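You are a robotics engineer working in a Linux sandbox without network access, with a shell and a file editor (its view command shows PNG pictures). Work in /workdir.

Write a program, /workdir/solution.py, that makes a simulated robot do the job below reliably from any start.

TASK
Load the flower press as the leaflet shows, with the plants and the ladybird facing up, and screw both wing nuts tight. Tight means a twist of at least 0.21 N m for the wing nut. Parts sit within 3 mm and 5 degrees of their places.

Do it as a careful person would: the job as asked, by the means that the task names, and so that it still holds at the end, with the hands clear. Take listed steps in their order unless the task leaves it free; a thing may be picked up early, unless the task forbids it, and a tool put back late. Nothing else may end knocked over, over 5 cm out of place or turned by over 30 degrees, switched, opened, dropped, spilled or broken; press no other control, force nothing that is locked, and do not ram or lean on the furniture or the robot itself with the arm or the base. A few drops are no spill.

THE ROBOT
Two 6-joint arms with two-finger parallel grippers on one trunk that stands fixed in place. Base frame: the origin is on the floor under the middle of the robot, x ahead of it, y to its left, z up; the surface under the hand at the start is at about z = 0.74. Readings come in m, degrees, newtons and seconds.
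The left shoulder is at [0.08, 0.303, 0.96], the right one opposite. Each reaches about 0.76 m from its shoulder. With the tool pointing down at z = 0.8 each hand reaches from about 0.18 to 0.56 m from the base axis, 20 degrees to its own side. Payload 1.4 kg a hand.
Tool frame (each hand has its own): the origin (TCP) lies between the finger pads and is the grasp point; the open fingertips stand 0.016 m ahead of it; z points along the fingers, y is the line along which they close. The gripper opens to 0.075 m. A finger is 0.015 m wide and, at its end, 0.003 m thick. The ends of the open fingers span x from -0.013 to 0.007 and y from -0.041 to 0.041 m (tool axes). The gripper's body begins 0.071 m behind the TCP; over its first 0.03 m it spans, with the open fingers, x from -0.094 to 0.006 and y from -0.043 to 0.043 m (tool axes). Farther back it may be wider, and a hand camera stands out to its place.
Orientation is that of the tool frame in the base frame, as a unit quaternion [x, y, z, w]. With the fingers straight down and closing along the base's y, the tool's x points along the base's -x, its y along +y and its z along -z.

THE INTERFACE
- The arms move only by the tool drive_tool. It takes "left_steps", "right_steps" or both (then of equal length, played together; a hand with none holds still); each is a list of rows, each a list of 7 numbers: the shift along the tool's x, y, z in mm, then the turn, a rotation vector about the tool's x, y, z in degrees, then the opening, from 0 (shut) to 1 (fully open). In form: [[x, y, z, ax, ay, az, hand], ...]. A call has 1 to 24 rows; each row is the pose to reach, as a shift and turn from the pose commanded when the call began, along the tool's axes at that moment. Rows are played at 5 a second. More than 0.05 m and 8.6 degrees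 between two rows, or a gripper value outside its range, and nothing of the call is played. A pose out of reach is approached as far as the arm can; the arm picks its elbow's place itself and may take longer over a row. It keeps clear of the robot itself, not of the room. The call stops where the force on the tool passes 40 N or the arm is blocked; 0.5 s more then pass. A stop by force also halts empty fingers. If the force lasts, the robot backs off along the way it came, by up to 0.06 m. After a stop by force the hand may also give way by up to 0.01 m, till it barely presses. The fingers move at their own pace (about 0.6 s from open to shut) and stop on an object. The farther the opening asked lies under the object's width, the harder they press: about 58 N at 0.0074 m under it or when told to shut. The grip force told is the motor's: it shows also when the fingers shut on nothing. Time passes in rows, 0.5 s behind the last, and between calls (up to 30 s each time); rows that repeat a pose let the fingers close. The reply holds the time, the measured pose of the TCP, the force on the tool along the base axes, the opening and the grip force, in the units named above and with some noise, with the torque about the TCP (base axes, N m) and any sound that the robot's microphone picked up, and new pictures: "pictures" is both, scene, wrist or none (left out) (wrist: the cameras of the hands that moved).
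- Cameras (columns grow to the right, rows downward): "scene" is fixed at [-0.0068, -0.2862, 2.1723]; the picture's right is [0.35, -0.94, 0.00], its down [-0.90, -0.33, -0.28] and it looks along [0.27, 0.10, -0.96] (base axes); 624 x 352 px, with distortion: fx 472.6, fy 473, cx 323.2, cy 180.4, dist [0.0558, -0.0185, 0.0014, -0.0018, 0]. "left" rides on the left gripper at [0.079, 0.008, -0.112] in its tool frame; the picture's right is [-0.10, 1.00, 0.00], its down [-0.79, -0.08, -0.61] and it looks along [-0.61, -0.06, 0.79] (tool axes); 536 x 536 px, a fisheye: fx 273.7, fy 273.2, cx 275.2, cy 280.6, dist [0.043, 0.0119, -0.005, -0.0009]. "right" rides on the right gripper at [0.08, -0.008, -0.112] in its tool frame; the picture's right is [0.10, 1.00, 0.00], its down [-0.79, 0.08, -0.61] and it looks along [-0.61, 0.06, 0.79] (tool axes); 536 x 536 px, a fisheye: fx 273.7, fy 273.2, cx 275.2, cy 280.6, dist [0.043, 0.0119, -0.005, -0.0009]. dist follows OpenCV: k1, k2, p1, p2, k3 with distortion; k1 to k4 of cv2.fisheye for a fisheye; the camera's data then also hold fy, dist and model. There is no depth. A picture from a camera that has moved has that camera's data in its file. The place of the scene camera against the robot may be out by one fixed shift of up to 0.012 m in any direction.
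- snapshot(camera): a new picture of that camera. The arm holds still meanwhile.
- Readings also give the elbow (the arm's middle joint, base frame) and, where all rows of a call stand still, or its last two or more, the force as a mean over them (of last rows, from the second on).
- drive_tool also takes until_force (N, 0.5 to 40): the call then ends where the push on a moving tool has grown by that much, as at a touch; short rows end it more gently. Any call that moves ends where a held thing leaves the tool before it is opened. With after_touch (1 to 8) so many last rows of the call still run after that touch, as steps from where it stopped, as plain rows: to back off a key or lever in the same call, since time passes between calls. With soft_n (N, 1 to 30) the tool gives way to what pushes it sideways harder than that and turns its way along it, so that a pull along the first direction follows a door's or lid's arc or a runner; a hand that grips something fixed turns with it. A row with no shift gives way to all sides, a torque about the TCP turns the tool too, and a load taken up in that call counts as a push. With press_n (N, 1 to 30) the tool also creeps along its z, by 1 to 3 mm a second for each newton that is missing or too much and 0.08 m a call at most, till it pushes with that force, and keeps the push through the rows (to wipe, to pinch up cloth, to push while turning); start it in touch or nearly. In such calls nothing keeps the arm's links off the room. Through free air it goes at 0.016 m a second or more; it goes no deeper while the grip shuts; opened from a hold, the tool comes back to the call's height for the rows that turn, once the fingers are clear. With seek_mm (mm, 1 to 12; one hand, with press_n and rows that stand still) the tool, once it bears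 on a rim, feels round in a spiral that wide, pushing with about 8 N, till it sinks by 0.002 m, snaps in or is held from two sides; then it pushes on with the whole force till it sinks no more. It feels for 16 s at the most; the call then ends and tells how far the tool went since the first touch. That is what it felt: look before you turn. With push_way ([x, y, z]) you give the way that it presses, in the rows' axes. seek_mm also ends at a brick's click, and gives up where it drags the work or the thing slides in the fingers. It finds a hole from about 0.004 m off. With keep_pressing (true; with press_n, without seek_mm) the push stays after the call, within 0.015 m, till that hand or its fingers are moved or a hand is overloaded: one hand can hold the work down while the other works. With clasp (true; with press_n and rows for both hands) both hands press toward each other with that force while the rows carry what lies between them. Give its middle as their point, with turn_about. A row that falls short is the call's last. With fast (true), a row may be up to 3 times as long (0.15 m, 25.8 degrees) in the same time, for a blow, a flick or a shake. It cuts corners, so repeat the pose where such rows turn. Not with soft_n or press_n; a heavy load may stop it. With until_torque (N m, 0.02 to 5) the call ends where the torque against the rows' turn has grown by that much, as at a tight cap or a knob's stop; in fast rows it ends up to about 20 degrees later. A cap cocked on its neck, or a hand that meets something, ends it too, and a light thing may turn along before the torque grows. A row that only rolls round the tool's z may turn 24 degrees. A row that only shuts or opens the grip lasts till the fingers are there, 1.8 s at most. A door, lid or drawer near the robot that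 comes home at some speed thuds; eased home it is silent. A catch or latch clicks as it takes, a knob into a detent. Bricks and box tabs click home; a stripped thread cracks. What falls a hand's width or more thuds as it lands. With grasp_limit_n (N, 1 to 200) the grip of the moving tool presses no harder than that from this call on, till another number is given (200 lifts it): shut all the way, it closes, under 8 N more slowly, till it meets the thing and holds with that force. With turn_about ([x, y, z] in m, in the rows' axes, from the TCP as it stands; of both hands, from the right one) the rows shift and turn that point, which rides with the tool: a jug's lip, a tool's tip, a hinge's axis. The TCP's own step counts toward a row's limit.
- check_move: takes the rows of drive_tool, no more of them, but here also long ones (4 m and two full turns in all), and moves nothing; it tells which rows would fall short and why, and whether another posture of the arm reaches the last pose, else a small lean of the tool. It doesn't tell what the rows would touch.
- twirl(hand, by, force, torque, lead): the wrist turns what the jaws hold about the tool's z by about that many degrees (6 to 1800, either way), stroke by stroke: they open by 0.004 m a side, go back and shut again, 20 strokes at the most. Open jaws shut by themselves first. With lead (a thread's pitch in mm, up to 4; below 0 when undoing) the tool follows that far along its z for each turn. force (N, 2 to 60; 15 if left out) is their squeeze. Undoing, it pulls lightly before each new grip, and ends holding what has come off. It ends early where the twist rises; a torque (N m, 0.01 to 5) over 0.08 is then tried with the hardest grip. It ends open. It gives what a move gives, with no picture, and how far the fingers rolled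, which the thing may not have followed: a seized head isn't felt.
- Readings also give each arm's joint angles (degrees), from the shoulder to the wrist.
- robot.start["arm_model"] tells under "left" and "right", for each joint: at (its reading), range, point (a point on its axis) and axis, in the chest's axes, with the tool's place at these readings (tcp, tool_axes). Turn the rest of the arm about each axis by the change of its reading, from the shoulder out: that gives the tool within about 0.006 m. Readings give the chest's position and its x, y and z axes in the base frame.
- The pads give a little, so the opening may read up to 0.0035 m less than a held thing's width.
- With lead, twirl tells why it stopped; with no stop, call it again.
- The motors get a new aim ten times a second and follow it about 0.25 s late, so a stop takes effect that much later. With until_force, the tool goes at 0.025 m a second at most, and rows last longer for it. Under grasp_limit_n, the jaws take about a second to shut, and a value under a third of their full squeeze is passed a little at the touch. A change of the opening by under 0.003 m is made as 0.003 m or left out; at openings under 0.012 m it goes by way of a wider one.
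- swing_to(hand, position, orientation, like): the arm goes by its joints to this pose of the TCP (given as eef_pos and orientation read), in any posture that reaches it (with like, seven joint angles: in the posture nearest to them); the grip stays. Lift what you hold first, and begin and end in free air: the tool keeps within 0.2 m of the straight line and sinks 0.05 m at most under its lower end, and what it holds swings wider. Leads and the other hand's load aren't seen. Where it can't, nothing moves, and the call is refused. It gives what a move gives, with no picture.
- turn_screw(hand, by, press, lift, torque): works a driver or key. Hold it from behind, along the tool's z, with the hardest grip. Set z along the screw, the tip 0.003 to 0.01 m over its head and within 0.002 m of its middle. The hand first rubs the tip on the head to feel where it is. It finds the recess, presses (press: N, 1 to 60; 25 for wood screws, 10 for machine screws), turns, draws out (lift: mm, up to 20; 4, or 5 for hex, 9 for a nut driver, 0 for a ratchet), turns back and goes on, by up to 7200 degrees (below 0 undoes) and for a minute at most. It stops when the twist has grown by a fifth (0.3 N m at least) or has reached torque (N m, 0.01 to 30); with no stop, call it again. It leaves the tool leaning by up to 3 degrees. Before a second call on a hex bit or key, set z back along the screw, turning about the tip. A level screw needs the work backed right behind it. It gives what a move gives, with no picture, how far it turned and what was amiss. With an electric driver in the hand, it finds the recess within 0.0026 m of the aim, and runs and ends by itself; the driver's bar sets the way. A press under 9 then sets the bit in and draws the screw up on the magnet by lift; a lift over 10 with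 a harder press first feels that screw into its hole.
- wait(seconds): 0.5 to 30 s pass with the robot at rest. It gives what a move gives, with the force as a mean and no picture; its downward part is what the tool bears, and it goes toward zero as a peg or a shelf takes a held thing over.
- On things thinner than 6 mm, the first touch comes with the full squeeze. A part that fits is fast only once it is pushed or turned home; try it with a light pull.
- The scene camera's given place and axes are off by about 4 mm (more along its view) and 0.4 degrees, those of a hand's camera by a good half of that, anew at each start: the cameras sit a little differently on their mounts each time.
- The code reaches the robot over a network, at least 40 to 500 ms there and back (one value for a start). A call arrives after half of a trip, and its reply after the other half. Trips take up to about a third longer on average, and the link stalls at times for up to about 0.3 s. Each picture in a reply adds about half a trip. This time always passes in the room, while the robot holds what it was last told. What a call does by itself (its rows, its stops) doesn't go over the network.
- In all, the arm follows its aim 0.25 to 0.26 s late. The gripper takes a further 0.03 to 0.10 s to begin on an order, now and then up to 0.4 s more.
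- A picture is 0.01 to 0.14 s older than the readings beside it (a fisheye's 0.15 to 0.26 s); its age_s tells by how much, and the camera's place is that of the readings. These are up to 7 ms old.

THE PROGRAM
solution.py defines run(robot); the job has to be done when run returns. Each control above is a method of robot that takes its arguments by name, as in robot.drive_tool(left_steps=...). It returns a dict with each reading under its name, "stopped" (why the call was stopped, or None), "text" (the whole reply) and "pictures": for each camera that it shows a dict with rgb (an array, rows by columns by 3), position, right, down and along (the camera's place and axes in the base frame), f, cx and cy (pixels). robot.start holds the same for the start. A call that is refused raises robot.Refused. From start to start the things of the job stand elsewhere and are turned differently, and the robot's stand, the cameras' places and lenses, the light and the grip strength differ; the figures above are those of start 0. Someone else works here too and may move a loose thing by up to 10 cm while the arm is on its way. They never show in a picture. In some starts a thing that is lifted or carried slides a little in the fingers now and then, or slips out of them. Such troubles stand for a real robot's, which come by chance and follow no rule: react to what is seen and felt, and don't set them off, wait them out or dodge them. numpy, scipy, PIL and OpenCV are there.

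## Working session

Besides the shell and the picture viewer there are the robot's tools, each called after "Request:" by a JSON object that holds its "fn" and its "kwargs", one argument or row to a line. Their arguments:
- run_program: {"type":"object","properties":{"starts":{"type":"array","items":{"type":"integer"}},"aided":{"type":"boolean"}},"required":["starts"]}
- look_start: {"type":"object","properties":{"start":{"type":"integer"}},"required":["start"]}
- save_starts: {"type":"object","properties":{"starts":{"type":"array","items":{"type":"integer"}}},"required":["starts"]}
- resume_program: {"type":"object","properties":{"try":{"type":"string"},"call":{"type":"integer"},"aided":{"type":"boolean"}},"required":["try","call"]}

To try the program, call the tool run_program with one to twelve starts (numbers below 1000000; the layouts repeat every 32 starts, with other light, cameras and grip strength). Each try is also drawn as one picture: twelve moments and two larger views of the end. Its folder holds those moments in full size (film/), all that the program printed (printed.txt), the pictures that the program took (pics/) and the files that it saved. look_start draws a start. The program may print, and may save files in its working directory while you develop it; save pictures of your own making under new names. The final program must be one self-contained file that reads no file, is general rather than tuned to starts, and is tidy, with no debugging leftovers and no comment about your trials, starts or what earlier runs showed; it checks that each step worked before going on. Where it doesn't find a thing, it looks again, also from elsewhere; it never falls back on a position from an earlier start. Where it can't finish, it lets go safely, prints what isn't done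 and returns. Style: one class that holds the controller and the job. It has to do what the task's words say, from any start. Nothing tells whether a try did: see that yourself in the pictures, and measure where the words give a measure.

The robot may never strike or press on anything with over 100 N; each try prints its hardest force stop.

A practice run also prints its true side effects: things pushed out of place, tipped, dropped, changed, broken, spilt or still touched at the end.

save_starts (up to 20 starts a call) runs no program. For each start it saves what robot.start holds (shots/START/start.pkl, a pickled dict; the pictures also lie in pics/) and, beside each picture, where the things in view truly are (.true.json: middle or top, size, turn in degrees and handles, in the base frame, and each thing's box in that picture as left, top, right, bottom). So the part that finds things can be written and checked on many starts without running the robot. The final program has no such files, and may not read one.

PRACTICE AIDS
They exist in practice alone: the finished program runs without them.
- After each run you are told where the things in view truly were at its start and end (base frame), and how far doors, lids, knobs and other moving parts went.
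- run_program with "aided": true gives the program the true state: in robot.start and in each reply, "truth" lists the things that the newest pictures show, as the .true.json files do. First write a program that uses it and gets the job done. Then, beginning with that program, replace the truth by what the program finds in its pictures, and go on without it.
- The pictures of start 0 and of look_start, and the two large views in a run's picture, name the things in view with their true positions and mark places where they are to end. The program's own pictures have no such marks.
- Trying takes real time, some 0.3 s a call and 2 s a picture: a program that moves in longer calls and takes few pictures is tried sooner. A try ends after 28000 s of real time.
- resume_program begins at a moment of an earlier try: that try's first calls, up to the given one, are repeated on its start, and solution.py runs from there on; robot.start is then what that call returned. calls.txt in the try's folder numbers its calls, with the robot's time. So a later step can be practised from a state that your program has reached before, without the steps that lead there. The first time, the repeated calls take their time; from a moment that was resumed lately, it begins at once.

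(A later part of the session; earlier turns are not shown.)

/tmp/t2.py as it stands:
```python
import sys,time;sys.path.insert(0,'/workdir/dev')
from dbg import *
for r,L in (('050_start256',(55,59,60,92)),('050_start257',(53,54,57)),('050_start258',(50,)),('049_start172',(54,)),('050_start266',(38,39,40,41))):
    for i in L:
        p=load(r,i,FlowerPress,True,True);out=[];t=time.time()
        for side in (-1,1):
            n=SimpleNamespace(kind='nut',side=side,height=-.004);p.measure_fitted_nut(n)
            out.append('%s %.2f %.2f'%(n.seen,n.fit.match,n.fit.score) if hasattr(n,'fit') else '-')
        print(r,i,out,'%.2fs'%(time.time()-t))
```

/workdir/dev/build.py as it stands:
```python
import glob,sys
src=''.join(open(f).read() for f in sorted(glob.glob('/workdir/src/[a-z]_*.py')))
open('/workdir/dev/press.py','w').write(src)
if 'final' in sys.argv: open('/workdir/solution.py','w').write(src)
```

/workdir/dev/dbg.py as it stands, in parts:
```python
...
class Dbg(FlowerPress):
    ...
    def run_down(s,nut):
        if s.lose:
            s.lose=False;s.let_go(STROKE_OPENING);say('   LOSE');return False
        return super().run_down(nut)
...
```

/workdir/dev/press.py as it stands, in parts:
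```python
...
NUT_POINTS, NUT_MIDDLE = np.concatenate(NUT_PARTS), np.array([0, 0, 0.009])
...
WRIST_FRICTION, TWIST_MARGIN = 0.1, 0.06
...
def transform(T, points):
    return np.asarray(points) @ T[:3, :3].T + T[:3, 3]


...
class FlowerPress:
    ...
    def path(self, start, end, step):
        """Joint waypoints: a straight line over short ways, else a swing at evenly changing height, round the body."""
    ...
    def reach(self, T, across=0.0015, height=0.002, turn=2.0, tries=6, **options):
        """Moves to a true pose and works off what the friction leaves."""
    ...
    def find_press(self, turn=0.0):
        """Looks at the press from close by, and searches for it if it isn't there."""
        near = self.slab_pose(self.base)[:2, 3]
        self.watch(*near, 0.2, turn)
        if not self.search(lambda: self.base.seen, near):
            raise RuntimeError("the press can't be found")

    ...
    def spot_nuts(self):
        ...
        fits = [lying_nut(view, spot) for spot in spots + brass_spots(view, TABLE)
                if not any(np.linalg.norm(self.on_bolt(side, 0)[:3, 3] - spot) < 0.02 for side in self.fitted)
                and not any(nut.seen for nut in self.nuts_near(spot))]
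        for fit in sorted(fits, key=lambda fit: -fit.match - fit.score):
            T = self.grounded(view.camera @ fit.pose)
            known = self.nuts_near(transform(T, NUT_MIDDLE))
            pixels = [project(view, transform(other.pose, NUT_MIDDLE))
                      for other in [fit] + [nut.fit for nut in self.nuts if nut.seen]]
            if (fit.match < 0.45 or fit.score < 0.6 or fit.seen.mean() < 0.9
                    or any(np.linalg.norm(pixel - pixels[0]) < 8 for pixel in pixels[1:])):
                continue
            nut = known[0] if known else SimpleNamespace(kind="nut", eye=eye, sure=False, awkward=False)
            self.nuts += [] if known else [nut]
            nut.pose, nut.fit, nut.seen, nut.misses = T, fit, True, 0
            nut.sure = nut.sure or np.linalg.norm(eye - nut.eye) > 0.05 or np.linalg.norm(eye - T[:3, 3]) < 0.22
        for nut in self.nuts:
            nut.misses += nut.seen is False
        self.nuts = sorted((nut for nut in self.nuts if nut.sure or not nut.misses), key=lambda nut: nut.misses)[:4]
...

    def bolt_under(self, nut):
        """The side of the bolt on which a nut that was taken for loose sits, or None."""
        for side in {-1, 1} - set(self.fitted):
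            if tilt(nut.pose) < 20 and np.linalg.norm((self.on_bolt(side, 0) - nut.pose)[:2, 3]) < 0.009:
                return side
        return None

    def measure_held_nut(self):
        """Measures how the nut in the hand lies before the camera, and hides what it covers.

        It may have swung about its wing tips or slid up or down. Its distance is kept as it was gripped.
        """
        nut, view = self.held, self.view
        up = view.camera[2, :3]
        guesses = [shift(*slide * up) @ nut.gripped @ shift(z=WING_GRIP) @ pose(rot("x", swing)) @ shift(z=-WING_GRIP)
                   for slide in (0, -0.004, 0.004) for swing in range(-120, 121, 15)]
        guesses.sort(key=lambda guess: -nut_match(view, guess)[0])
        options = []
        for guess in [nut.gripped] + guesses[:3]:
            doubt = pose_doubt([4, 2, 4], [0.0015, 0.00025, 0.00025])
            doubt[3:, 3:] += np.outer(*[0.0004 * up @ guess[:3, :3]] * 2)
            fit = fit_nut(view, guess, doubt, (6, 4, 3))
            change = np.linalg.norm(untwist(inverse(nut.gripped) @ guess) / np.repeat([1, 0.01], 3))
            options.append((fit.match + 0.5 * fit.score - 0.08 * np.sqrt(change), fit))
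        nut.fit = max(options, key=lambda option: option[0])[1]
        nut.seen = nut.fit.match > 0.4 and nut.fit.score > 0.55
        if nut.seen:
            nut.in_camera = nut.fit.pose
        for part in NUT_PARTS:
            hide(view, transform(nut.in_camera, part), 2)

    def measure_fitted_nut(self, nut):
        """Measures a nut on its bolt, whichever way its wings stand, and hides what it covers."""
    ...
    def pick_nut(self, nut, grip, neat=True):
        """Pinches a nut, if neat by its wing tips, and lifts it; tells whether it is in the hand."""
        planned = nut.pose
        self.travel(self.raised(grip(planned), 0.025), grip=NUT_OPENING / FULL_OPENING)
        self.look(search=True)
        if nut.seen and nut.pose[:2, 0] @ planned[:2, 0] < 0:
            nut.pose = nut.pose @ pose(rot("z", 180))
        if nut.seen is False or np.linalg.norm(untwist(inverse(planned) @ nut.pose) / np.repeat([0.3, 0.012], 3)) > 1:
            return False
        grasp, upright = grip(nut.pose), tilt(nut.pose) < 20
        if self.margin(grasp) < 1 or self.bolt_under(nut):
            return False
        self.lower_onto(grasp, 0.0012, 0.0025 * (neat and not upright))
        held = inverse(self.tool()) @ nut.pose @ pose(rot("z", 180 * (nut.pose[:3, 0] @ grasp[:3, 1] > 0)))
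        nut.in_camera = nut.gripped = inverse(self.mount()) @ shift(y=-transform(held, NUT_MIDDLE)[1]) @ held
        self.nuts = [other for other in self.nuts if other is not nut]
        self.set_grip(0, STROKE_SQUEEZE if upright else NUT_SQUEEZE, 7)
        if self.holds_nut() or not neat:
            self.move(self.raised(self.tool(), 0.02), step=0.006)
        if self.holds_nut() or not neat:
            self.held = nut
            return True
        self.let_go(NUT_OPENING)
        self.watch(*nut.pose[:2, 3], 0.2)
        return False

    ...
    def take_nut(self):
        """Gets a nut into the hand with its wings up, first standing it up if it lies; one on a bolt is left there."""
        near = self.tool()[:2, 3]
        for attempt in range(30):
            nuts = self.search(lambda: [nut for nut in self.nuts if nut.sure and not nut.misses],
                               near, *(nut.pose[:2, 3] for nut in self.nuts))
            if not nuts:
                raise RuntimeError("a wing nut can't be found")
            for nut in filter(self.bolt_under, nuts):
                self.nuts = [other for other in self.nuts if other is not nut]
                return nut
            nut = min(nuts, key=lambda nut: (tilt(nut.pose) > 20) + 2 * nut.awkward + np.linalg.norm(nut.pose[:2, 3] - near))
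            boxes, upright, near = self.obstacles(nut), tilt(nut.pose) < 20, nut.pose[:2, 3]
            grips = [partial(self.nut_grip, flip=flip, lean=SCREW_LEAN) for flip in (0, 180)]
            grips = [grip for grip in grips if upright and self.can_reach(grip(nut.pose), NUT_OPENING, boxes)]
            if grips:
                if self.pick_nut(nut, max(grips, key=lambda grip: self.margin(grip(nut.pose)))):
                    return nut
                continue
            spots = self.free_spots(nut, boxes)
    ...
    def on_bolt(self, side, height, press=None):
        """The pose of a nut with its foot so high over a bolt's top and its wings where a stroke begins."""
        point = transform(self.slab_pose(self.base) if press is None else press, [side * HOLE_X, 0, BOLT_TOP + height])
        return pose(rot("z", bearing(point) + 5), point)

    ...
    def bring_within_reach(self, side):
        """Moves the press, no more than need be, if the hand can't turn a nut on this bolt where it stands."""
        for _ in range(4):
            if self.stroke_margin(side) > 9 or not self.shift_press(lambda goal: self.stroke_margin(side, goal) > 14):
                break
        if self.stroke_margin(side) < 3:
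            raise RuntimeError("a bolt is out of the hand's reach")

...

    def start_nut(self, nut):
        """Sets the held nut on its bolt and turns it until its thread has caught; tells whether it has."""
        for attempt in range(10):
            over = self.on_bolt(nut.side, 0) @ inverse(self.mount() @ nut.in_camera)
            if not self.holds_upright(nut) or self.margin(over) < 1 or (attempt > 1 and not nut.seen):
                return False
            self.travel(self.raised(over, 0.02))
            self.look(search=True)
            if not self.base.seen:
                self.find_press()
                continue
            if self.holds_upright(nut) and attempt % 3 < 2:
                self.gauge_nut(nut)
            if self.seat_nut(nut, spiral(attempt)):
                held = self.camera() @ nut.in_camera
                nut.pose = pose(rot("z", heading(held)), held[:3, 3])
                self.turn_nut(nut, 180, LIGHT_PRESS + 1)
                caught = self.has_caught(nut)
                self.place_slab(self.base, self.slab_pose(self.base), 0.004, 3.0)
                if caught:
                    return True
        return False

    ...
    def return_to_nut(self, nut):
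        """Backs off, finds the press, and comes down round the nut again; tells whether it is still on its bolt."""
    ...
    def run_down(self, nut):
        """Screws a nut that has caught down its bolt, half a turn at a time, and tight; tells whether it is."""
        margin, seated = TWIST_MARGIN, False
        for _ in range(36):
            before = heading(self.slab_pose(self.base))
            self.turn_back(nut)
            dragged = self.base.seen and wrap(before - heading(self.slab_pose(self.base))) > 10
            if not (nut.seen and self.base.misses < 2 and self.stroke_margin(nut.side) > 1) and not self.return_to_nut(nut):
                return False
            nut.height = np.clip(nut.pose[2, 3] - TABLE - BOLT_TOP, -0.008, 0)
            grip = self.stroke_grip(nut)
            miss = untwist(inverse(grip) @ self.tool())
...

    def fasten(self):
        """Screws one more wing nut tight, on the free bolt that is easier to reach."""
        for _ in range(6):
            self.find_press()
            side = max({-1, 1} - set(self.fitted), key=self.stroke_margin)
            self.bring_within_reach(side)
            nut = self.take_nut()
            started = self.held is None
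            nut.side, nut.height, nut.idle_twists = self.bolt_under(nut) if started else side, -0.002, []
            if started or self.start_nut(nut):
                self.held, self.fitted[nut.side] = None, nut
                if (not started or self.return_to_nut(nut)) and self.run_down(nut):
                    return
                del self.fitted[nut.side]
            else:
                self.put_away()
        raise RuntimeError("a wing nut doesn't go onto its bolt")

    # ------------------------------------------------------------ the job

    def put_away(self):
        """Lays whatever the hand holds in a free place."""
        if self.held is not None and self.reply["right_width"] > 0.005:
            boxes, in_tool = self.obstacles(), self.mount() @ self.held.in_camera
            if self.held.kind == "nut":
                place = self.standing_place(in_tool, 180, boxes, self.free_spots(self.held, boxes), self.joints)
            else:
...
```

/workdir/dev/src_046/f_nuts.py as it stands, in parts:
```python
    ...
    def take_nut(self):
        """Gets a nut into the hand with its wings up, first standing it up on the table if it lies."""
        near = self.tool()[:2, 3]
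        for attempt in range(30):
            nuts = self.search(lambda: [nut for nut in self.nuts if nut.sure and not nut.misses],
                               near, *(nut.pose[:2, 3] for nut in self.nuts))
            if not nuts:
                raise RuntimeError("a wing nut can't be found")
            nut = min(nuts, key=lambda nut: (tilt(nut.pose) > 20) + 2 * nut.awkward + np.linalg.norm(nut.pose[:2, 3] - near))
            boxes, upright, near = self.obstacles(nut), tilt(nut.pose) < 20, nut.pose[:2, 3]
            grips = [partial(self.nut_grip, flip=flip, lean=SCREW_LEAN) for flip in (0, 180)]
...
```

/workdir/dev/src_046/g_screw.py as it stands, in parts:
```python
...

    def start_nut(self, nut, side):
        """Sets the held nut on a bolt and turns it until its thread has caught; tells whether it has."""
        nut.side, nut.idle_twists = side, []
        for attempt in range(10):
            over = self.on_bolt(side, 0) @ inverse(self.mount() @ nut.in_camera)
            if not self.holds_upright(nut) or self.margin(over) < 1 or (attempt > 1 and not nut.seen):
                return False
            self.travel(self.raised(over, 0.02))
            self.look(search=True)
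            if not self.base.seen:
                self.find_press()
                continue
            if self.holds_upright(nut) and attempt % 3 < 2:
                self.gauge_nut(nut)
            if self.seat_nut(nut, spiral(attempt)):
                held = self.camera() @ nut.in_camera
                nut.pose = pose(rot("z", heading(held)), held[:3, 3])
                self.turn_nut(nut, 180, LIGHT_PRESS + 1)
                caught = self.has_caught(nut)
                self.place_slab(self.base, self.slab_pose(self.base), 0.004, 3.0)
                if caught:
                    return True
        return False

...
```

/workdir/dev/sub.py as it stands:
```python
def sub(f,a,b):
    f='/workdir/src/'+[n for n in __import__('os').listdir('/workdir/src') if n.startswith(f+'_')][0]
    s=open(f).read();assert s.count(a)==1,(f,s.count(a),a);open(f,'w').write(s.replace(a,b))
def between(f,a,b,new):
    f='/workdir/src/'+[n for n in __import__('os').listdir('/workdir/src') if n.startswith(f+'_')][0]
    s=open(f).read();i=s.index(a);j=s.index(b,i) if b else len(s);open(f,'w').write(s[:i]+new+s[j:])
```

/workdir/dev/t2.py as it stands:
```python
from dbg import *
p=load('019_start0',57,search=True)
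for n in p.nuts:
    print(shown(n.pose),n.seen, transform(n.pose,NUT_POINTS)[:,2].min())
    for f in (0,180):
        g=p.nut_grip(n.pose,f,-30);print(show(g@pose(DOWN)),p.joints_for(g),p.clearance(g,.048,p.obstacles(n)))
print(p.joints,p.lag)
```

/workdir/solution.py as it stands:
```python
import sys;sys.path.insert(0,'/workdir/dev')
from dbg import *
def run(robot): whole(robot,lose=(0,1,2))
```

```bash
cd /workdir && python - <<'EOF'
import sys;sys.path.insert(0,'dev')
from sub import *
between('f','    def bolt_under(self, nut):','    def measure_held_nut(self):','')
sub('f','''        """Gets a nut into the hand with its wings up, first standing it up if it lies; one on a bolt is left there."""
''','''        """Gets a nut into the hand with its wings up, first standing it up on the table if it lies."""
''')
sub('f','''            for nut in filter(self.bolt_under, nuts):
                self.nuts = [other for other in self.nuts if other is not nut]
                return nut
''','')
sub('f',' or self.bolt_under(nut):',':')
sub('f','''            if (fit.match < 0.45 or fit.score < 0.6 or fit.seen.mean() < 0.9
''','''            if (fit.match < 0.45 or fit.score < 0.6 or fit.seen.mean() < 0.9 or self.is_over_bolt(T)
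''')
sub('f','''    def measure_held_nut(self):
''','''    def is_over_bolt(self, T):
        return bool(self.facing) and any(
            np.linalg.norm(self.on_bolt(side, 0)[:2, 3] - transform(T, NUT_MIDDLE)[:2]) < 0.008 for side in (-1, 1))

    def nut_on_free_bolt(self):
        """A nut that the newest picture shows on a bolt that was taken to be free, or None."""
        for side in {-1, 1} - set(self.fitted):
            nut = SimpleNamespace(kind="nut", side=side, height=-0.004, idle_twists=[])
            self.measure_fitted_nut(nut)
            if nut.seen:
                return nut
        return None

    def measure_held_nut(self):
''')
between('g','    def fasten(self):','    # ------------------------------------------------------------ the job','''    def fasten(self):
        """Screws one more wing nut tight: one that is on a bolt already, else one on the bolt that is easier to reach."""
        for _ in range(6):
            self.find_press()
            nut = self.nut_on_free_bolt()
            if nut is None:
                side = max({-1, 1} - set(self.fitted), key=self.stroke_margin)
                self.bring_within_reach(side)
                nut = self.take_nut()
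                if not self.start_nut(nut, side):
                    self.put_away()
                    continue
            self.fitted[nut.side] = nut
            if (self.held is nut or self.return_to_nut(nut)) and self.run_down(nut):
                return
            del self.fitted[nut.side]
        raise RuntimeError("a wing nut doesn't go onto its bolt")

''')
sub('g','''        margin, seated = TWIST_MARGIN, False
''','''        self.held, margin, seated = None, TWIST_MARGIN, False
''')
sub('g','''    def start_nut(self, nut):
        """Sets the held nut on its bolt and turns it until its thread has caught; tells whether it has."""
        for attempt in range(10):
            over = self.on_bolt(nut.side, 0)''','''    def start_nut(self, nut, side):
        """Sets the held nut on a bolt and turns it until its thread has caught; tells whether it has."""
        nut.side, nut.height, nut.idle_twists = side, -0.002, []
        for attempt in range(10):
            over = self.on_bolt(side, 0)''')
EOF
python dev/build.py; python /tmp/t2.py | head -3; grep -B3 -A6 "> return_to_nut" runs/050_start172/log.txt runs/050_start267/log.txt -h | sed 's/TRUE.*tilt/../' | grep -v "twist" | cut -c1-120 | head -40
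```

```text
050_start256 55 ['False 0.00 0.17', 'True 0.76 0.75'] 0.08s
050_start256 59 ['None 0.00 0.18', 'None 0.00 0.00'] 0.08s
050_start256 60 ['False 0.00 0.22', 'True 0.73 0.96'] 0.08s
< tighten 378 None
PIC 72 c 380 t902 base:T(0.98,3) nut:T(0.98,81) B 413 -432 -76 n-b -0.8 -0.1 -7.3 tilt 1 miss 1.1 0.6 3.2
> return_to_nut 381 nut
> resume_command 383
< resume_command 384 None
PIC 73 c 386 t912 base:T(0.97,3) nut:T(0.86,77) nut:T(0.97,72) B 413 -432 -76
PIC 74 c 388 t919 base:T(0.99,1) nut:T(0.90,61) B 413 -432 -76 n-b -0.0 -0.3 -7.2 tilt 1 miss 6.8 -6.2 37.5
PIC 75 c 391 t928 base:T(0.98,2) nut:T(0.98,78) B 413 -432 -76 n-b -0.8 -0.1 -6.9 tilt 2 miss 1.3 -1.5 3.5
< return_to_nut 391 True
--
< tighten 402 None
PIC 76 c 404 t947 base:T(0.97,8) nut:T(0.94,81) B 416 -432 -79 n-b -0.2 0.3 -7.4 tilt 1 miss 1.7 2.7 4.2
> return_to_nut 405 nut
PIC 77 c 409 t956 base:T(0.98,3) nut:T(0.89,74) nut:T(1.00,72) B 416 -431 -79
PIC 78 c 411 t963 base:T(0.93,0) nut:T(1.00,60) B 416 -431 -79 n-b 0.3 -0.4 -7.4 tilt 1 miss 6.2 -7.8 37.2
PIC 79 c 414 t973 base:T(0.98,2) nut:T(0.96,77) B 416 -431 -79 n-b -0.1 0.4 -7.6 tilt 1 miss -0.4 -0.7 3.2
< return_to_nut 414 True
> tighten 415 nut 0.25334999999999996
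--
< tighten 445 None
PIC 81 c 447 t1177 base:T(0.97,3) nut:T(0.96,79) nut:T(0.98,78) B 520 -335 -89 n-b 0.9 0.8 -7.4 tilt 1 miss 2.5 -0.2 3.1
> return_to_nut 448 nut
> resume_command 450
< resume_command 451 None
PIC 82 c 453 t1190 base:T(0.99,1) nut:T(0.99,83) nut:T(0.95,72) B 520 -335 -89
PIC 83 c 455 t1196 base:T(0.98,1) nut:T(0.99,70) nut:T(1.00,78) B 520 -335 -89 n-b 1.1 -0.4 -7.1 tilt 1 miss -6.7 -1.1 3
PIC 84 c 459 t1209 base:T(0.97,5) nut:T(0.97,85) nut:T(0.92,78) B 520 -335 -89 n-b 0.4 -0.2 -7.5 tilt 1 miss 1.1 1.4 5.8
< return_to_nut 459 True
```

```bash
cd /workdir && python - <<'EOF'
import sys;sys.path.insert(0,'dev')
from sub import *
between('f','    def is_over_bolt(self, T):','    def nut_on_free_bolt(self):','''    def sits_on_bolt(self, T):
        """Whether a nut at T sits on a bolt of the loaded press, which would come along if it were picked up."""
        return bool(self.facing) and abs(T[2, 2]) > 0.97 and any(
            np.linalg.norm((self.on_bolt(side, 0) - T)[:2, 3]) < 0.008 for side in (-1, 1))

''')
sub('f','self.is_over_bolt(T)','self.sits_on_bolt(T)')
EOF
python dev/build.py final && python -c "import solution" && python /tmp/t2.py | head -2 && cp solution.py dev/final_051.py && awk 'length>125' solution.py | wc -l && grep -n "open(\|pickle\|imwrite\|truth" solution.py
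```

```text
050_start256 55 ['False 0.00 0.17', 'True 0.76 0.75'] 0.07s
050_start256 59 ['None 0.00 0.18', 'None 0.00 0.00'] 0.08s
3
```

Request:
{"fn": "run_program", "kwargs": {
  "starts": [272,273,274,275,276,277,278,279,280,281,283,285]
}}

```text
start 272: the program ran to its end; ended at 1441 s after 573 calls; force stops 0; side effects: none; picture: runs/051_start272/film.png
truly, at the start (base frame, m): flower press base middle [0.492, -0.293, 0.762], turned 177.0 degrees; daisy blotter middle [0.375, -0.056, 0.753], turned -89.0 degrees; corrugated card middle [0.383, -0.47, 0.754], turned -90.0 degrees; fern blotter middle [0.473, -0.47, 0.753], turned -90.0 degrees; corrugated card middle [0.285, -0.057, 0.754], turned -89.0 degrees; ladybird board middle [0.465, -0.054, 0.756], turned -89.0 degrees; wing nut middle [0.524, -0.183, 0.747], turned -126.0 degrees; wing nut middle [0.318, -0.345, 0.747], turned 99.0 degrees; stubby screwdriver middle [0.233, 0.271, 0.792], turned 86.0 degrees; cross screw middle [0.233, 0.33, 0.752], turned 110.0 degrees; cross screw middle [0.233, 0.37, 0.752], turned 90.0 degrees; fittings stand middle [0.233, 0.379, 0.758], turned -90.0 degrees; dinosaur stand middle [0.364, 0.42, 0.748], turned -90.0 degrees; orange rib middle [0.378, 0.185, 0.793], turned 0.0 degrees; name plate middle [0.233, 0.475, 0.762], turned -90.0 degrees; dinosaur backbone middle [0.493, 0.406, 0.792], turned -90.0 degrees
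truly, at the end (base frame, m): flower press base middle [0.485, -0.312, 0.762], turned 166.0 degrees; daisy blotter middle [0.485, -0.313, 0.755], turned 166.0 degrees; corrugated card middle [0.486, -0.311, 0.759], turned -14.0 degrees; fern blotter middle [0.485, -0.313, 0.762], turned 166.0 degrees; corrugated card middle [0.486, -0.312, 0.766], turned 165.0 degrees; ladybird board middle [0.485, -0.312, 0.772], turned 166.0 degrees; wing nut middle [0.42, -0.295, 0.786], turned 157.0 degrees; wing nut middle [0.551, -0.329, 0.786], turned 158.0 degrees; stubby screwdriver middle [0.233, 0.271, 0.792], turned 86.0 degrees; cross screw middle [0.233, 0.33, 0.752], turned 110.0 degrees; cross screw middle [0.233, 0.37, 0.752], turned 90.0 degrees; fittings stand middle [0.233, 0.379, 0.758], turned -90.0 degrees; dinosaur stand middle [0.364, 0.42, 0.748], turned -90.0 degrees; orange rib middle [0.378, 0.185, 0.793], turned 0.0 degrees; name plate middle [0.233, 0.475, 0.762], turned -90.0 degrees; dinosaur backbone middle [0.493, 0.406, 0.792], turned -90.0 degrees
The press is loaded; its wing nuts bore 0.28 and 0.28 N m.

start 273: the program ran to its end; ended at 1530 s after 672 calls; force stops 0; side effects: none; picture: runs/051_start273/film.png
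truly, at the start (base frame, m): flower press base middle [0.46, -0.185, 0.762], turned 12.0 degrees; daisy blotter middle [0.546, -0.027, 0.753], turned -93.0 degrees; corrugated card middle [0.395, -0.403, 0.754], turned -91.0 degrees; fern blotter middle [0.485, -0.404, 0.753], turned -91.0 degrees; corrugated card middle [0.456, -0.022, 0.754], turned -93.0 degrees; ladybird board middle [0.635, -0.031, 0.756], turned -93.0 degrees; wing nut middle [0.308, -0.215, 0.747], turned -176.0 degrees; wing nut middle [0.47, -0.263, 0.747], turned 130.0 degrees; stubby screwdriver middle [0.283, 0.271, 0.792], turned 86.0 degrees; cross screw middle [0.283, 0.37, 0.752], turned 90.0 degrees; cross screw middle [0.283, 0.33, 0.752], turned 110.0 degrees; fittings stand middle [0.283, 0.379, 0.758], turned -90.0 degrees; name plate middle [0.283, 0.475, 0.762], turned -90.0 degrees; dinosaur stand middle [0.414, 0.42, 0.748], turned -90.0 degrees; orange rib middle [0.428, 0.185, 0.793], turned 0.0 degrees; tail spike piece middle [0.382, 0.185, 0.768], turned 0.0 degrees
truly, at the end (base frame, m): flower press base middle [0.456, -0.181, 0.762], turned 2.0 degrees; daisy blotter middle [0.457, -0.181, 0.755], turned -178.0 degrees; corrugated card middle [0.457, -0.181, 0.759], turned 2.0 degrees; fern blotter middle [0.457, -0.181, 0.762], turned -178.0 degrees; corrugated card middle [0.457, -0.181, 0.766], turned -179.0 degrees; ladybird board middle [0.457, -0.181, 0.772], turned -179.0 degrees; wing nut middle [0.388, -0.184, 0.786], turned -132.0 degrees; wing nut middle [0.524, -0.178, 0.786], turned -36.0 degrees; stubby screwdriver middle [0.283, 0.271, 0.792], turned 86.0 degrees; cross screw middle [0.283, 0.37, 0.752], turned 90.0 degrees; cross screw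 middle [0.283, 0.33, 0.752], turned 110.0 degrees; fittings stand middle [0.283, 0.379, 0.758], turned -90.0 degrees; drying rest middle [0.44, -0.403, 0.746], turned -91.0 degrees; name plate middle [0.283, 0.475, 0.762], turned -90.0 degrees; dinosaur stand middle [0.414, 0.42, 0.748], turned -90.0 degrees; orange rib middle [0.428, 0.185, 0.793], turned 0.0 degrees
The press is loaded; its wing nuts bore 0.25 and 0.28 N m.

start 274: the program ran to its end; ended at 1231 s after 497 calls; force stops 0; side effects: none; picture: runs/051_start274/film.png
truly, at the start (base frame, m): flower press base middle [0.57, -0.292, 0.762], turned 178.0 degrees; daisy blotter middle [0.536, -0.127, 0.753], turned -111.0 degrees; corrugated card middle [0.488, -0.553, 0.754], turned -111.0 degrees; fern blotter middle [0.572, -0.585, 0.753], turned -111.0 degrees; corrugated card middle [0.452, -0.095, 0.754], turned -111.0 degrees; ladybird board middle [0.62, -0.159, 0.756], turned -111.0 degrees; wing nut middle [0.371, -0.282, 0.747], turned 10.0 degrees; wing nut middle [0.367, -0.408, 0.747], turned -96.0 degrees; stubby screwdriver middle [0.333, 0.221, 0.792], turned 86.0 degrees; cross screw middle [0.333, 0.32, 0.752], turned 90.0 degrees; name plate middle [0.333, 0.425, 0.762], turned -90.0 degrees; cross screw middle [0.333, 0.28, 0.752], turned 110.0 degrees; fittings stand middle [0.333, 0.329, 0.758], turned -90.0 degrees; dinosaur stand middle [0.464, 0.37, 0.748], turned -90.0 degrees; dinosaur head middle [0.331, 0.571, 0.751], turned -78.0 degrees; tail spike piece middle [0.432, 0.135, 0.768], turned 0.0 degrees
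truly, at the end (base frame, m): flower press base middle [0.557, -0.295, 0.762], turned 178.0 degrees; daisy blotter middle [0.557, -0.295, 0.755], turned 178.0 degrees; corrugated card middle [0.556, -0.295, 0.759], turned -2.0 degrees; fern blotter middle [0.557, -0.295, 0.762], turned 178.0 degrees; corrugated card middle [0.557, -0.295, 0.766], turned 178.0 degrees; ladybird board middle [0.557, -0.295, 0.772], turned 178.0 degrees; wing nut middle [0.489, -0.293, 0.786], turned -9.0 degrees; wing nut middle [0.625, -0.297, 0.786], turned 167.0 degrees; stubby screwdriver middle [0.333, 0.221, 0.792], turned 86.0 degrees; cross screw middle [0.333, 0.32, 0.752], turned 90.0 degrees; name plate middle [0.333, 0.425, 0.762], turned -90.0 degrees; cross screw middle [0.333, 0.28, 0.752], turned 110.0 degrees; fittings stand middle [0.333, 0.329, 0.758], turned -90.0 degrees; dinosaur stand middle [0.464, 0.37, 0.748], turned -90.0 degrees; dinosaur head middle [0.331, 0.571, 0.751], turned -78.0 degrees; tail spike piece middle [0.432, 0.135, 0.768], turned 0.0 degrees
The press is loaded; its wing nuts bore 0.27 and 0.29 N m.

start 275: the program ran to its end; ended at 1221 s after 562 calls; force stops 0; side effects: none; picture: runs/051_start275/film.png
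truly, at the start (base frame, m): flower press base middle [0.506, -0.229, 0.762], turned -128.0 degrees; daisy blotter middle [0.465, -0.04, 0.753], turned -93.0 degrees; corrugated card middle [0.449, -0.518, 0.754], turned -84.0 degrees; fern blotter middle [0.539, -0.509, 0.753], turned -84.0 degrees; corrugated card middle [0.375, -0.035, 0.754], turned -93.0 degrees; ladybird board middle [0.555, -0.046, 0.756], turned -93.0 degrees; wing nut middle [0.385, -0.223, 0.747], turned -17.0 degrees; wing nut middle [0.679, -0.311, 0.747], turned 112.0 degrees; stubby screwdriver middle [0.333, 0.271, 0.792], turned 86.0 degrees; cross screw middle [0.333, 0.33, 0.752], turned 110.0 degrees; cross screw middle [0.333, 0.37, 0.752], turned 90.0 degrees; fittings stand middle [0.333, 0.379, 0.758], turned -90.0 degrees; name plate middle [0.333, 0.475, 0.762], turned -90.0 degrees; dinosaur stand middle [0.464, 0.42, 0.748], turned -90.0 degrees; tail spike piece middle [0.432, 0.185, 0.768], turned 0.0 degrees; orange rib middle [0.478, 0.185, 0.793], turned 0.0 degrees
truly, at the end (base frame, m): flower press base middle [0.5, -0.232, 0.762], turned -132.0 degrees; daisy blotter middle [0.5, -0.232, 0.755], turned -132.0 degrees; corrugated card middle [0.5, -0.232, 0.759], turned 48.0 degrees; fern blotter middle [0.5, -0.231, 0.762], turned 48.0 degrees; corrugated card middle [0.5, -0.231, 0.766], turned -131.0 degrees; ladybird board middle [0.5, -0.231, 0.772], turned -132.0 degrees; wing nut middle [0.455, -0.283, 0.786], turned 162.0 degrees; wing nut middle [0.545, -0.181, 0.786], turned 167.0 degrees; stubby screwdriver middle [0.333, 0.271, 0.792], turned 86.0 degrees; cross screw middle [0.333, 0.33, 0.752], turned 110.0 degrees; cross screw middle [0.333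, 0.37, 0.752], turned 90.0 degrees; fittings stand middle [0.333, 0.379, 0.758], turned -90.0 degrees; name plate middle [0.333, 0.475, 0.762], turned -90.0 degrees; dinosaur stand middle [0.464, 0.42, 0.748], turned -90.0 degrees; tail spike piece middle [0.432, 0.185, 0.768], turned 0.0 degrees; orange rib middle [0.478, 0.185, 0.793], turned 0.0 degrees
The press is loaded; its wing nuts bore 0.28 and 0.28 N m.

start 276: the program ran to its end; ended at 1461 s after 643 calls; force stops 0; side effects: none; picture: runs/051_start276/film.png
truly, at the start (base frame, m): flower press base middle [0.503, -0.276, 0.762], turned -45.0 degrees; daisy blotter middle [0.527, -0.075, 0.753], turned -94.0 degrees; corrugated card middle [0.561, -0.475, 0.754], turned -93.0 degrees; fern blotter middle [0.651, -0.479, 0.753], turned -93.0 degrees; corrugated card middle [0.437, -0.068, 0.754], turned -94.0 degrees; ladybird board middle [0.616, -0.082, 0.756], turned -94.0 degrees; wing nut middle [0.636, -0.202, 0.747], turned -52.0 degrees; wing nut middle [0.487, -0.439, 0.747], turned -6.0 degrees; stubby screwdriver middle [0.383, 0.271, 0.792], turned 86.0 degrees; cross screw middle [0.383, 0.37, 0.752], turned 90.0 degrees; cross screw middle [0.383, 0.33, 0.752], turned 110.0 degrees; fittings stand middle [0.383, 0.379, 0.758], turned -90.0 degrees; name plate middle [0.383, 0.475, 0.762], turned -90.0 degrees; dinosaur stand middle [0.514, 0.42, 0.748], turned -90.0 degrees; tail spike piece middle [0.482, 0.185, 0.768], turned 0.0 degrees; orange rib middle [0.528, 0.185, 0.793], turned 0.0 degrees
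truly, at the end (base frame, m): flower press base middle [0.495, -0.288, 0.762], turned -39.0 degrees; daisy blotter middle [0.495, -0.288, 0.755], turned 141.0 degrees; corrugated card middle [0.495, -0.288, 0.759], turned 141.0 degrees; fern blotter middle [0.495, -0.288, 0.762], turned 141.0 degrees; corrugated card middle [0.495, -0.288, 0.766], turned 141.0 degrees; ladybird board middle [0.495, -0.289, 0.772], turned 141.0 degrees; wing nut middle [0.442, -0.245, 0.786], turned 2.0 degrees; wing nut middle [0.548, -0.33, 0.786], turned 157.0 degrees; stubby screwdriver middle [0.383, 0.271, 0.792], turned 86.0 degrees; cross screw middle [0.383, 0.37, 0.752], turned 90.0 degrees; cross screw middle [0.383, 0.33, 0.752], turned 110.0 degrees; fittings stand middle [0.383, 0.379, 0.758], turned -90.0 degrees; name plate middle [0.383, 0.475, 0.762], turned -90.0 degrees; dinosaur stand middle [0.514, 0.42, 0.748], turned -90.0 degrees; tail spike piece middle [0.482, 0.185, 0.768], turned 0.0 degrees; orange rib middle [0.528, 0.185, 0.793], turned 0.0 degrees
The press is loaded; its wing nuts bore 0.28 and 0.29 N m.

start 277: the program ran to its end; ended at 1320 s after 641 calls; force stops 0; side effects: none; picture: runs/051_start277/film.png
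truly, at the start (base frame, m): flower press base middle [0.495, -0.266, 0.762], turned -172.0 degrees; daisy blotter middle [0.465, -0.059, 0.753], turned -90.0 degrees; corrugated card middle [0.46, -0.492, 0.754], turned -109.0 degrees; fern blotter middle [0.545, -0.522, 0.753], turned -109.0 degrees; corrugated card middle [0.375, -0.059, 0.754], turned -90.0 degrees; ladybird board middle [0.555, -0.059, 0.756], turned -90.0 degrees; wing nut middle [0.324, -0.472, 0.747], turned 40.0 degrees; wing nut middle [0.349, -0.387, 0.747], turned 25.0 degrees; stubby screwdriver middle [0.283, 0.271, 0.792], turned 86.0 degrees; cross screw middle [0.283, 0.33, 0.752], turned 110.0 degrees; cross screw middle [0.283, 0.37, 0.752], turned 90.0 degrees; fittings stand middle [0.283, 0.379, 0.758], turned -90.0 degrees; name plate middle [0.283, 0.475, 0.762], turned -90.0 degrees; dinosaur stand middle [0.414, 0.42, 0.748], turned -90.0 degrees; orange rib middle [0.428, 0.185, 0.793], turned 0.0 degrees; tail spike piece middle [0.382, 0.185, 0.768], turned 0.0 degrees
truly, at the end (base frame, m): flower press base middle [0.467, -0.282, 0.762], turned 175.0 degrees; daisy blotter middle [0.467, -0.282, 0.755], turned 175.0 degrees; corrugated card middle [0.467, -0.282, 0.759], turned -5.0 degrees; fern blotter middle [0.467, -0.282, 0.762], turned 175.0 degrees; corrugated card middle [0.467, -0.281, 0.766], turned 175.0 degrees; ladybird board middle [0.467, -0.282, 0.772], turned 175.0 degrees; wing nut middle [0.399, -0.276, 0.786], turned 156.0 degrees; wing nut middle [0.534, -0.287, 0.786], turned 136.0 degrees; stubby screwdriver middle [0.283, 0.271, 0.792], turned 86.0 degrees; cross screw middle [0.283, 0.33, 0.752], turned 110.0 degrees; cross screw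 middle [0.283, 0.37, 0.752], turned 90.0 degrees; fittings stand middle [0.283, 0.379, 0.758], turned -90.0 degrees; name plate middle [0.283, 0.475, 0.762], turned -90.0 degrees; dinosaur stand middle [0.414, 0.42, 0.748], turned -90.0 degrees; orange rib middle [0.428, 0.185, 0.793], turned 0.0 degrees; tail spike piece middle [0.382, 0.185, 0.768], turned 0.0 degrees
The press is loaded; its wing nuts bore 0.25 and 0.27 N m.

start 278: the program ran to its end; ended at 1256 s after 538 calls; force stops 0; side effects: none; picture: runs/051_start278/film.png
truly, at the start (base frame, m): flower press base middle [0.414, -0.404, 0.762], turned 78.0 degrees; daisy blotter middle [0.518, -0.17, 0.753], turned -81.0 degrees; corrugated card middle [0.513, -0.52, 0.754], turned -96.0 degrees; fern blotter middle [0.603, -0.53, 0.753], turned -96.0 degrees; corrugated card middle [0.429, -0.184, 0.754], turned -81.0 degrees; ladybird board middle [0.607, -0.156, 0.756], turned -81.0 degrees; wing nut middle [0.411, -0.049, 0.747], turned 75.0 degrees; wing nut middle [0.507, -0.364, 0.747], turned 12.0 degrees; stubby screwdriver middle [0.333, 0.221, 0.792], turned 86.0 degrees; tail spike piece middle [0.432, 0.135, 0.768], turned 0.0 degrees; orange rib middle [0.478, 0.135, 0.793], turned 0.0 degrees; slotted stand middle [0.478, 0.135, 0.747], turned -90.0 degrees; drying rest middle [0.558, -0.525, 0.746], turned -96.0 degrees; short leg frame middle [0.524, 0.135, 0.786], turned 0.0 degrees; cross screw middle [0.333, 0.28, 0.752], turned 110.0 degrees; fittings stand middle [0.333, 0.329, 0.758], turned -90.0 degrees
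truly, at the end (base frame, m): flower press base middle [0.388, -0.414, 0.762], turned 82.0 degrees; daisy blotter middle [0.388, -0.413, 0.755], turned -98.0 degrees; corrugated card middle [0.387, -0.413, 0.759], turned -97.0 degrees; fern blotter middle [0.388, -0.414, 0.762], turned -98.0 degrees; corrugated card middle [0.387, -0.414, 0.766], turned -98.0 degrees; ladybird board middle [0.387, -0.414, 0.772], turned -98.0 degrees; wing nut middle [0.397, -0.346, 0.786], turned 147.0 degrees; wing nut middle [0.379, -0.481, 0.786], turned -139.0 degrees; name plate middle [0.333, 0.425, 0.762], turned -90.0 degrees; cross screw middle [0.333, 0.32, 0.752], turned 90.0 degrees; stubby screwdriver middle [0.333, 0.221, 0.792], turned 86.0 degrees; cross screw middle [0.333, 0.28, 0.752], turned 110.0 degrees; fittings stand middle [0.333, 0.329, 0.758], turned -90.0 degrees; dinosaur stand middle [0.464, 0.37, 0.748], turned -90.0 degrees; dinosaur head middle [0.331, 0.571, 0.751], turned -78.0 degrees; blue rib middle [0.409, 0.605, 0.776], turned 0.0 degrees
The press is loaded; its wing nuts bore 0.27 and 0.28 N m.

start 279: the program ran to its end; ended at 1284 s after 510 calls; force stops 0; side effects: none; picture: runs/051_start279/film.png
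truly, at the start (base frame, m): flower press base middle [0.493, -0.26, 0.762], turned 150.0 degrees; daisy blotter middle [0.487, -0.026, 0.753], turned -105.0 degrees; corrugated card middle [0.454, -0.445, 0.754], turned -94.0 degrees; fern blotter middle [0.543, -0.451, 0.753], turned -94.0 degrees; corrugated card middle [0.401, -0.002, 0.754], turned -105.0 degrees; ladybird board middle [0.574, -0.05, 0.756], turned -105.0 degrees; wing nut middle [0.354, -0.439, 0.747], turned -70.0 degrees; wing nut middle [0.338, -0.521, 0.747], turned 19.0 degrees; stubby screwdriver middle [0.283, 0.271, 0.792], turned 86.0 degrees; cross screw middle [0.283, 0.33, 0.752], turned 110.0 degrees; cross screw middle [0.283, 0.37, 0.752], turned 90.0 degrees; fittings stand middle [0.283, 0.379, 0.758], turned -90.0 degrees; name plate middle [0.283, 0.475, 0.762], turned -90.0 degrees; dinosaur stand middle [0.414, 0.42, 0.748], turned -90.0 degrees; orange rib middle [0.428, 0.185, 0.793], turned 0.0 degrees; tail spike piece middle [0.382, 0.185, 0.768], turned 0.0 degrees
truly, at the end (base frame, m): flower press base middle [0.503, -0.247, 0.762], turned 134.0 degrees; daisy blotter middle [0.502, -0.247, 0.755], turned 134.0 degrees; corrugated card middle [0.502, -0.247, 0.759], turned -46.0 degrees; fern blotter middle [0.502, -0.247, 0.762], turned 134.0 degrees; corrugated card middle [0.502, -0.247, 0.766], turned 134.0 degrees; ladybird board middle [0.502, -0.247, 0.772], turned 134.0 degrees; wing nut middle [0.455, -0.198, 0.786], turned 163.0 degrees; wing nut middle [0.55, -0.296, 0.786], turned 147.0 degrees; stubby screwdriver middle [0.283, 0.271, 0.792], turned 86.0 degrees; cross screw middle [0.283, 0.33, 0.752], turned 110.0 degrees; cross screw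 middle [0.283, 0.37, 0.752], turned 90.0 degrees; fittings stand middle [0.283, 0.379, 0.758], turned -90.0 degrees; name plate middle [0.283, 0.475, 0.762], turned -90.0 degrees; dinosaur stand middle [0.414, 0.42, 0.748], turned -90.0 degrees; orange rib middle [0.428, 0.185, 0.793], turned 0.0 degrees; tail spike piece middle [0.382, 0.185, 0.768], turned 0.0 degrees
The press is loaded; its wing nuts bore 0.29 and 0.27 N m.

start 280: the program ran to its end; ended at 1072 s after 461 calls; force stops 0; side effects: none; picture: runs/051_start280/film.png
truly, at the start (base frame, m): flower press base middle [0.447, -0.251, 0.762], turned -140.0 degrees; daisy blotter middle [0.399, -0.025, 0.753], turned -84.0 degrees; corrugated card middle [0.345, -0.482, 0.754], turned -58.0 degrees; fern blotter middle [0.421, -0.433, 0.753], turned -58.0 degrees; corrugated card middle [0.31, -0.035, 0.754], turned -84.0 degrees; ladybird board middle [0.489, -0.014, 0.756], turned -84.0 degrees; wing nut middle [0.287, -0.299, 0.747], turned -144.0 degrees; wing nut middle [0.244, -0.46, 0.747], turned 138.0 degrees; drying rest middle [0.399, -0.025, 0.746], turned -84.0 degrees; orange rib middle [0.378, 0.185, 0.793], turned 0.0 degrees; tail spike piece middle [0.332, 0.185, 0.768], turned 0.0 degrees; short leg frame middle [0.424, 0.185, 0.786], turned 0.0 degrees; drying rest middle [0.383, -0.457, 0.746], turned -58.0 degrees; slotted stand middle [0.378, 0.185, 0.747], turned -90.0 degrees; stubby screwdriver middle [0.233, 0.271, 0.792], turned 86.0 degrees; fittings stand middle [0.233, 0.379, 0.758], turned -90.0 degrees
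truly, at the end (base frame, m): flower press base middle [0.437, -0.239, 0.762], turned -139.0 degrees; daisy blotter middle [0.438, -0.238, 0.755], turned 41.0 degrees; corrugated card middle [0.438, -0.239, 0.759], turned 41.0 degrees; fern blotter middle [0.437, -0.239, 0.762], turned 41.0 degrees; corrugated card middle [0.437, -0.239, 0.766], turned -139.0 degrees; ladybird board middle [0.437, -0.239, 0.772], turned 41.0 degrees; wing nut middle [0.489, -0.194, 0.786], turned -177.0 degrees; wing nut middle [0.386, -0.283, 0.786], turned 170.0 degrees; stubby screwdriver middle [0.233, 0.271, 0.792], turned 86.0 degrees; drying rest middle [0.382, -0.458, 0.746], turned -58.0 degrees; fittings stand middle [0.233, 0.379, 0.758], turned -90.0 degrees; dinosaur stand middle [0.364, 0.42, 0.748], turned -90.0 degrees; name plate middle [0.233, 0.475, 0.762], turned -90.0 degrees; orange rib middle [0.378, 0.185, 0.793], turned 0.0 degrees; dinosaur backbone middle [0.493, 0.406, 0.792], turned -90.0 degrees; tail spike piece middle [0.332, 0.185, 0.768], turned 0.0 degrees
The press is loaded; its wing nuts bore 0.28 and 0.28 N m.

start 281: the program ran to its end; ended at 1379 s after 541 calls; force stops 0; side effects: none; picture: runs/051_start281/film.png
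truly, at the start (base frame, m): flower press base middle [0.457, -0.221, 0.762], turned 7.0 degrees; daisy blotter middle [0.534, -0.043, 0.753], turned -82.0 degrees; corrugated card middle [0.366, -0.371, 0.754], turned -120.0 degrees; fern blotter middle [0.444, -0.416, 0.753], turned -120.0 degrees; corrugated card middle [0.445, -0.055, 0.754], turned -82.0 degrees; ladybird board middle [0.623, -0.03, 0.756], turned -82.0 degrees; wing nut middle [0.289, -0.517, 0.747], turned 135.0 degrees; wing nut middle [0.317, -0.609, 0.747], turned -6.0 degrees; stubby screwdriver middle [0.233, 0.271, 0.792], turned 86.0 degrees; cross screw middle [0.233, 0.33, 0.752], turned 110.0 degrees; cross screw middle [0.233, 0.37, 0.752], turned 90.0 degrees; fittings stand middle [0.233, 0.379, 0.758], turned -90.0 degrees; dinosaur stand middle [0.364, 0.42, 0.748], turned -90.0 degrees; orange rib middle [0.378, 0.185, 0.793], turned 0.0 degrees; name plate middle [0.233, 0.475, 0.762], turned -90.0 degrees; dinosaur backbone middle [0.493, 0.407, 0.792], turned -90.0 degrees
truly, at the end (base frame, m): flower press base middle [0.443, -0.228, 0.762], turned 4.0 degrees; daisy blotter middle [0.443, -0.229, 0.755], turned 3.0 degrees; corrugated card middle [0.443, -0.229, 0.759], turned 3.0 degrees; fern blotter middle [0.443, -0.228, 0.762], turned 4.0 degrees; corrugated card middle [0.443, -0.228, 0.766], turned -176.0 degrees; ladybird board middle [0.443, -0.228, 0.772], turned 4.0 degrees; wing nut middle [0.375, -0.233, 0.786], turned 171.0 degrees; wing nut middle [0.511, -0.224, 0.786], turned 168.0 degrees; stubby screwdriver middle [0.233, 0.271, 0.792], turned 86.0 degrees; cross screw middle [0.233, 0.33, 0.752], turned 110.0 degrees; cross screw middle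 [0.233, 0.37, 0.752], turned 90.0 degrees; fittings stand middle [0.233, 0.379, 0.758], turned -90.0 degrees; dinosaur stand middle [0.364, 0.42, 0.748], turned -90.0 degrees; drying rest middle [0.405, -0.394, 0.746], turned -120.0 degrees; orange rib middle [0.378, 0.185, 0.793], turned 0.0 degrees; name plate middle [0.233, 0.475, 0.762], turned -90.0 degrees
The press is loaded; its wing nuts bore 0.28 and 0.27 N m.

start 283: the program ran to its end; ended at 1292 s after 517 calls; force stops 0; side effects: none; picture: runs/051_start283/film.png
truly, at the start (base frame, m): flower press base middle [0.582, -0.255, 0.762], turned 8.0 degrees; daisy blotter middle [0.532, -0.11, 0.753], turned -94.0 degrees; corrugated card middle [0.504, -0.488, 0.754], turned -82.0 degrees; fern blotter middle [0.593, -0.475, 0.753], turned -82.0 degrees; corrugated card middle [0.443, -0.103, 0.754], turned -94.0 degrees; ladybird board middle [0.622, -0.116, 0.756], turned -94.0 degrees; wing nut middle [0.353, -0.545, 0.747], turned 82.0 degrees; wing nut middle [0.462, -0.292, 0.747], turned -11.0 degrees; stubby screwdriver middle [0.333, 0.271, 0.792], turned 86.0 degrees; cross screw middle [0.333, 0.33, 0.752], turned 110.0 degrees; cross screw middle [0.333, 0.37, 0.752], turned 90.0 degrees; fittings stand middle [0.333, 0.379, 0.758], turned -90.0 degrees; name plate middle [0.333, 0.475, 0.762], turned -90.0 degrees; dinosaur stand middle [0.464, 0.42, 0.748], turned -90.0 degrees; tail spike piece middle [0.432, 0.185, 0.768], turned 0.0 degrees; orange rib middle [0.478, 0.185, 0.793], turned 0.0 degrees
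truly, at the end (base frame, m): flower press base middle [0.472, -0.263, 0.762], turned 9.0 degrees; daisy blotter middle [0.472, -0.262, 0.755], turned -171.0 degrees; corrugated card middle [0.472, -0.263, 0.759], turned 9.0 degrees; fern blotter middle [0.472, -0.262, 0.762], turned 9.0 degrees; corrugated card middle [0.472, -0.262, 0.766], turned -171.0 degrees; ladybird board middle [0.472, -0.263, 0.772], turned -171.0 degrees; wing nut middle [0.404, -0.273, 0.786], turned 168.0 degrees; wing nut middle [0.478, -0.303, 0.746], turned 164.0 degrees; stubby screwdriver middle [0.333, 0.271, 0.792], turned 86.0 degrees; cross screw middle [0.333, 0.33, 0.752], turned 110.0 degrees; cross screw middle [0.333, 0.37, 0.752], turned 90.0 degrees; fittings stand middle [0.333, 0.379, 0.758], turned -90.0 degrees; name plate middle [0.333, 0.475, 0.762], turned -90.0 degrees; dinosaur stand middle [0.464, 0.42, 0.748], turned -90.0 degrees; tail spike piece middle [0.432, 0.185, 0.768], turned 0.0 degrees; orange rib middle [0.478, 0.185, 0.793], turned 0.0 degrees
Not done: a wing nut couldn't be stood up. 5 of 5 sheets are loaded and 1 of 2 wing nuts are tight.

start 285: the program ran to its end; ended at 1353 s after 586 calls; force stops 0; side effects: none; picture: runs/051_start285/film.png
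truly, at the start (base frame, m): flower press base middle [0.422, -0.359, 0.762], turned -90.0 degrees; daisy blotter middle [0.529, -0.049, 0.753], turned -86.0 degrees; corrugated card middle [0.52, -0.463, 0.754], turned -92.0 degrees; fern blotter middle [0.61, -0.467, 0.753], turned -92.0 degrees; corrugated card middle [0.439, -0.055, 0.754], turned -86.0 degrees; ladybird board middle [0.619, -0.043, 0.756], turned -86.0 degrees; wing nut middle [0.444, -0.22, 0.747], turned 114.0 degrees; wing nut middle [0.566, -0.273, 0.747], turned 171.0 degrees; stubby screwdriver middle [0.333, 0.271, 0.792], turned 86.0 degrees; cross screw middle [0.333, 0.33, 0.752], turned 110.0 degrees; cross screw middle [0.333, 0.37, 0.752], turned 90.0 degrees; fittings stand middle [0.333, 0.379, 0.758], turned -90.0 degrees; name plate middle [0.333, 0.475, 0.762], turned -90.0 degrees; dinosaur stand middle [0.464, 0.42, 0.748], turned -90.0 degrees; tail spike piece middle [0.432, 0.185, 0.768], turned 0.0 degrees; orange rib middle [0.478, 0.185, 0.793], turned 0.0 degrees
truly, at the end (base frame, m): flower press base middle [0.401, -0.363, 0.762], turned -89.0 degrees; daisy blotter middle [0.401, -0.364, 0.755], turned -90.0 degrees; corrugated card middle [0.401, -0.363, 0.759], turned -90.0 degrees; fern blotter middle [0.401, -0.364, 0.762], turned -90.0 degrees; corrugated card middle [0.401, -0.363, 0.766], turned -89.0 degrees; ladybird board middle [0.401, -0.364, 0.772], turned -90.0 degrees; wing nut middle [0.4, -0.295, 0.786], turned 106.0 degrees; wing nut middle [0.402, -0.431, 0.786], turned -39.0 degrees; stubby screwdriver middle [0.333, 0.271, 0.792], turned 86.0 degrees; cross screw middle [0.333, 0.33, 0.752], turned 110.0 degrees; cross screw middle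 [0.333, 0.37, 0.752], turned 90.0 degrees; fittings stand middle [0.333, 0.379, 0.758], turned -90.0 degrees; name plate middle [0.333, 0.475, 0.762], turned -90.0 degrees; dinosaur stand middle [0.464, 0.42, 0.748], turned -90.0 degrees; tail spike piece middle [0.432, 0.185, 0.768], turned 0.0 degrees; orange rib middle [0.478, 0.185, 0.793], turned 0.0 degrees
The press is loaded; its wing nuts bore 0.29 and 0.30 N m.
```

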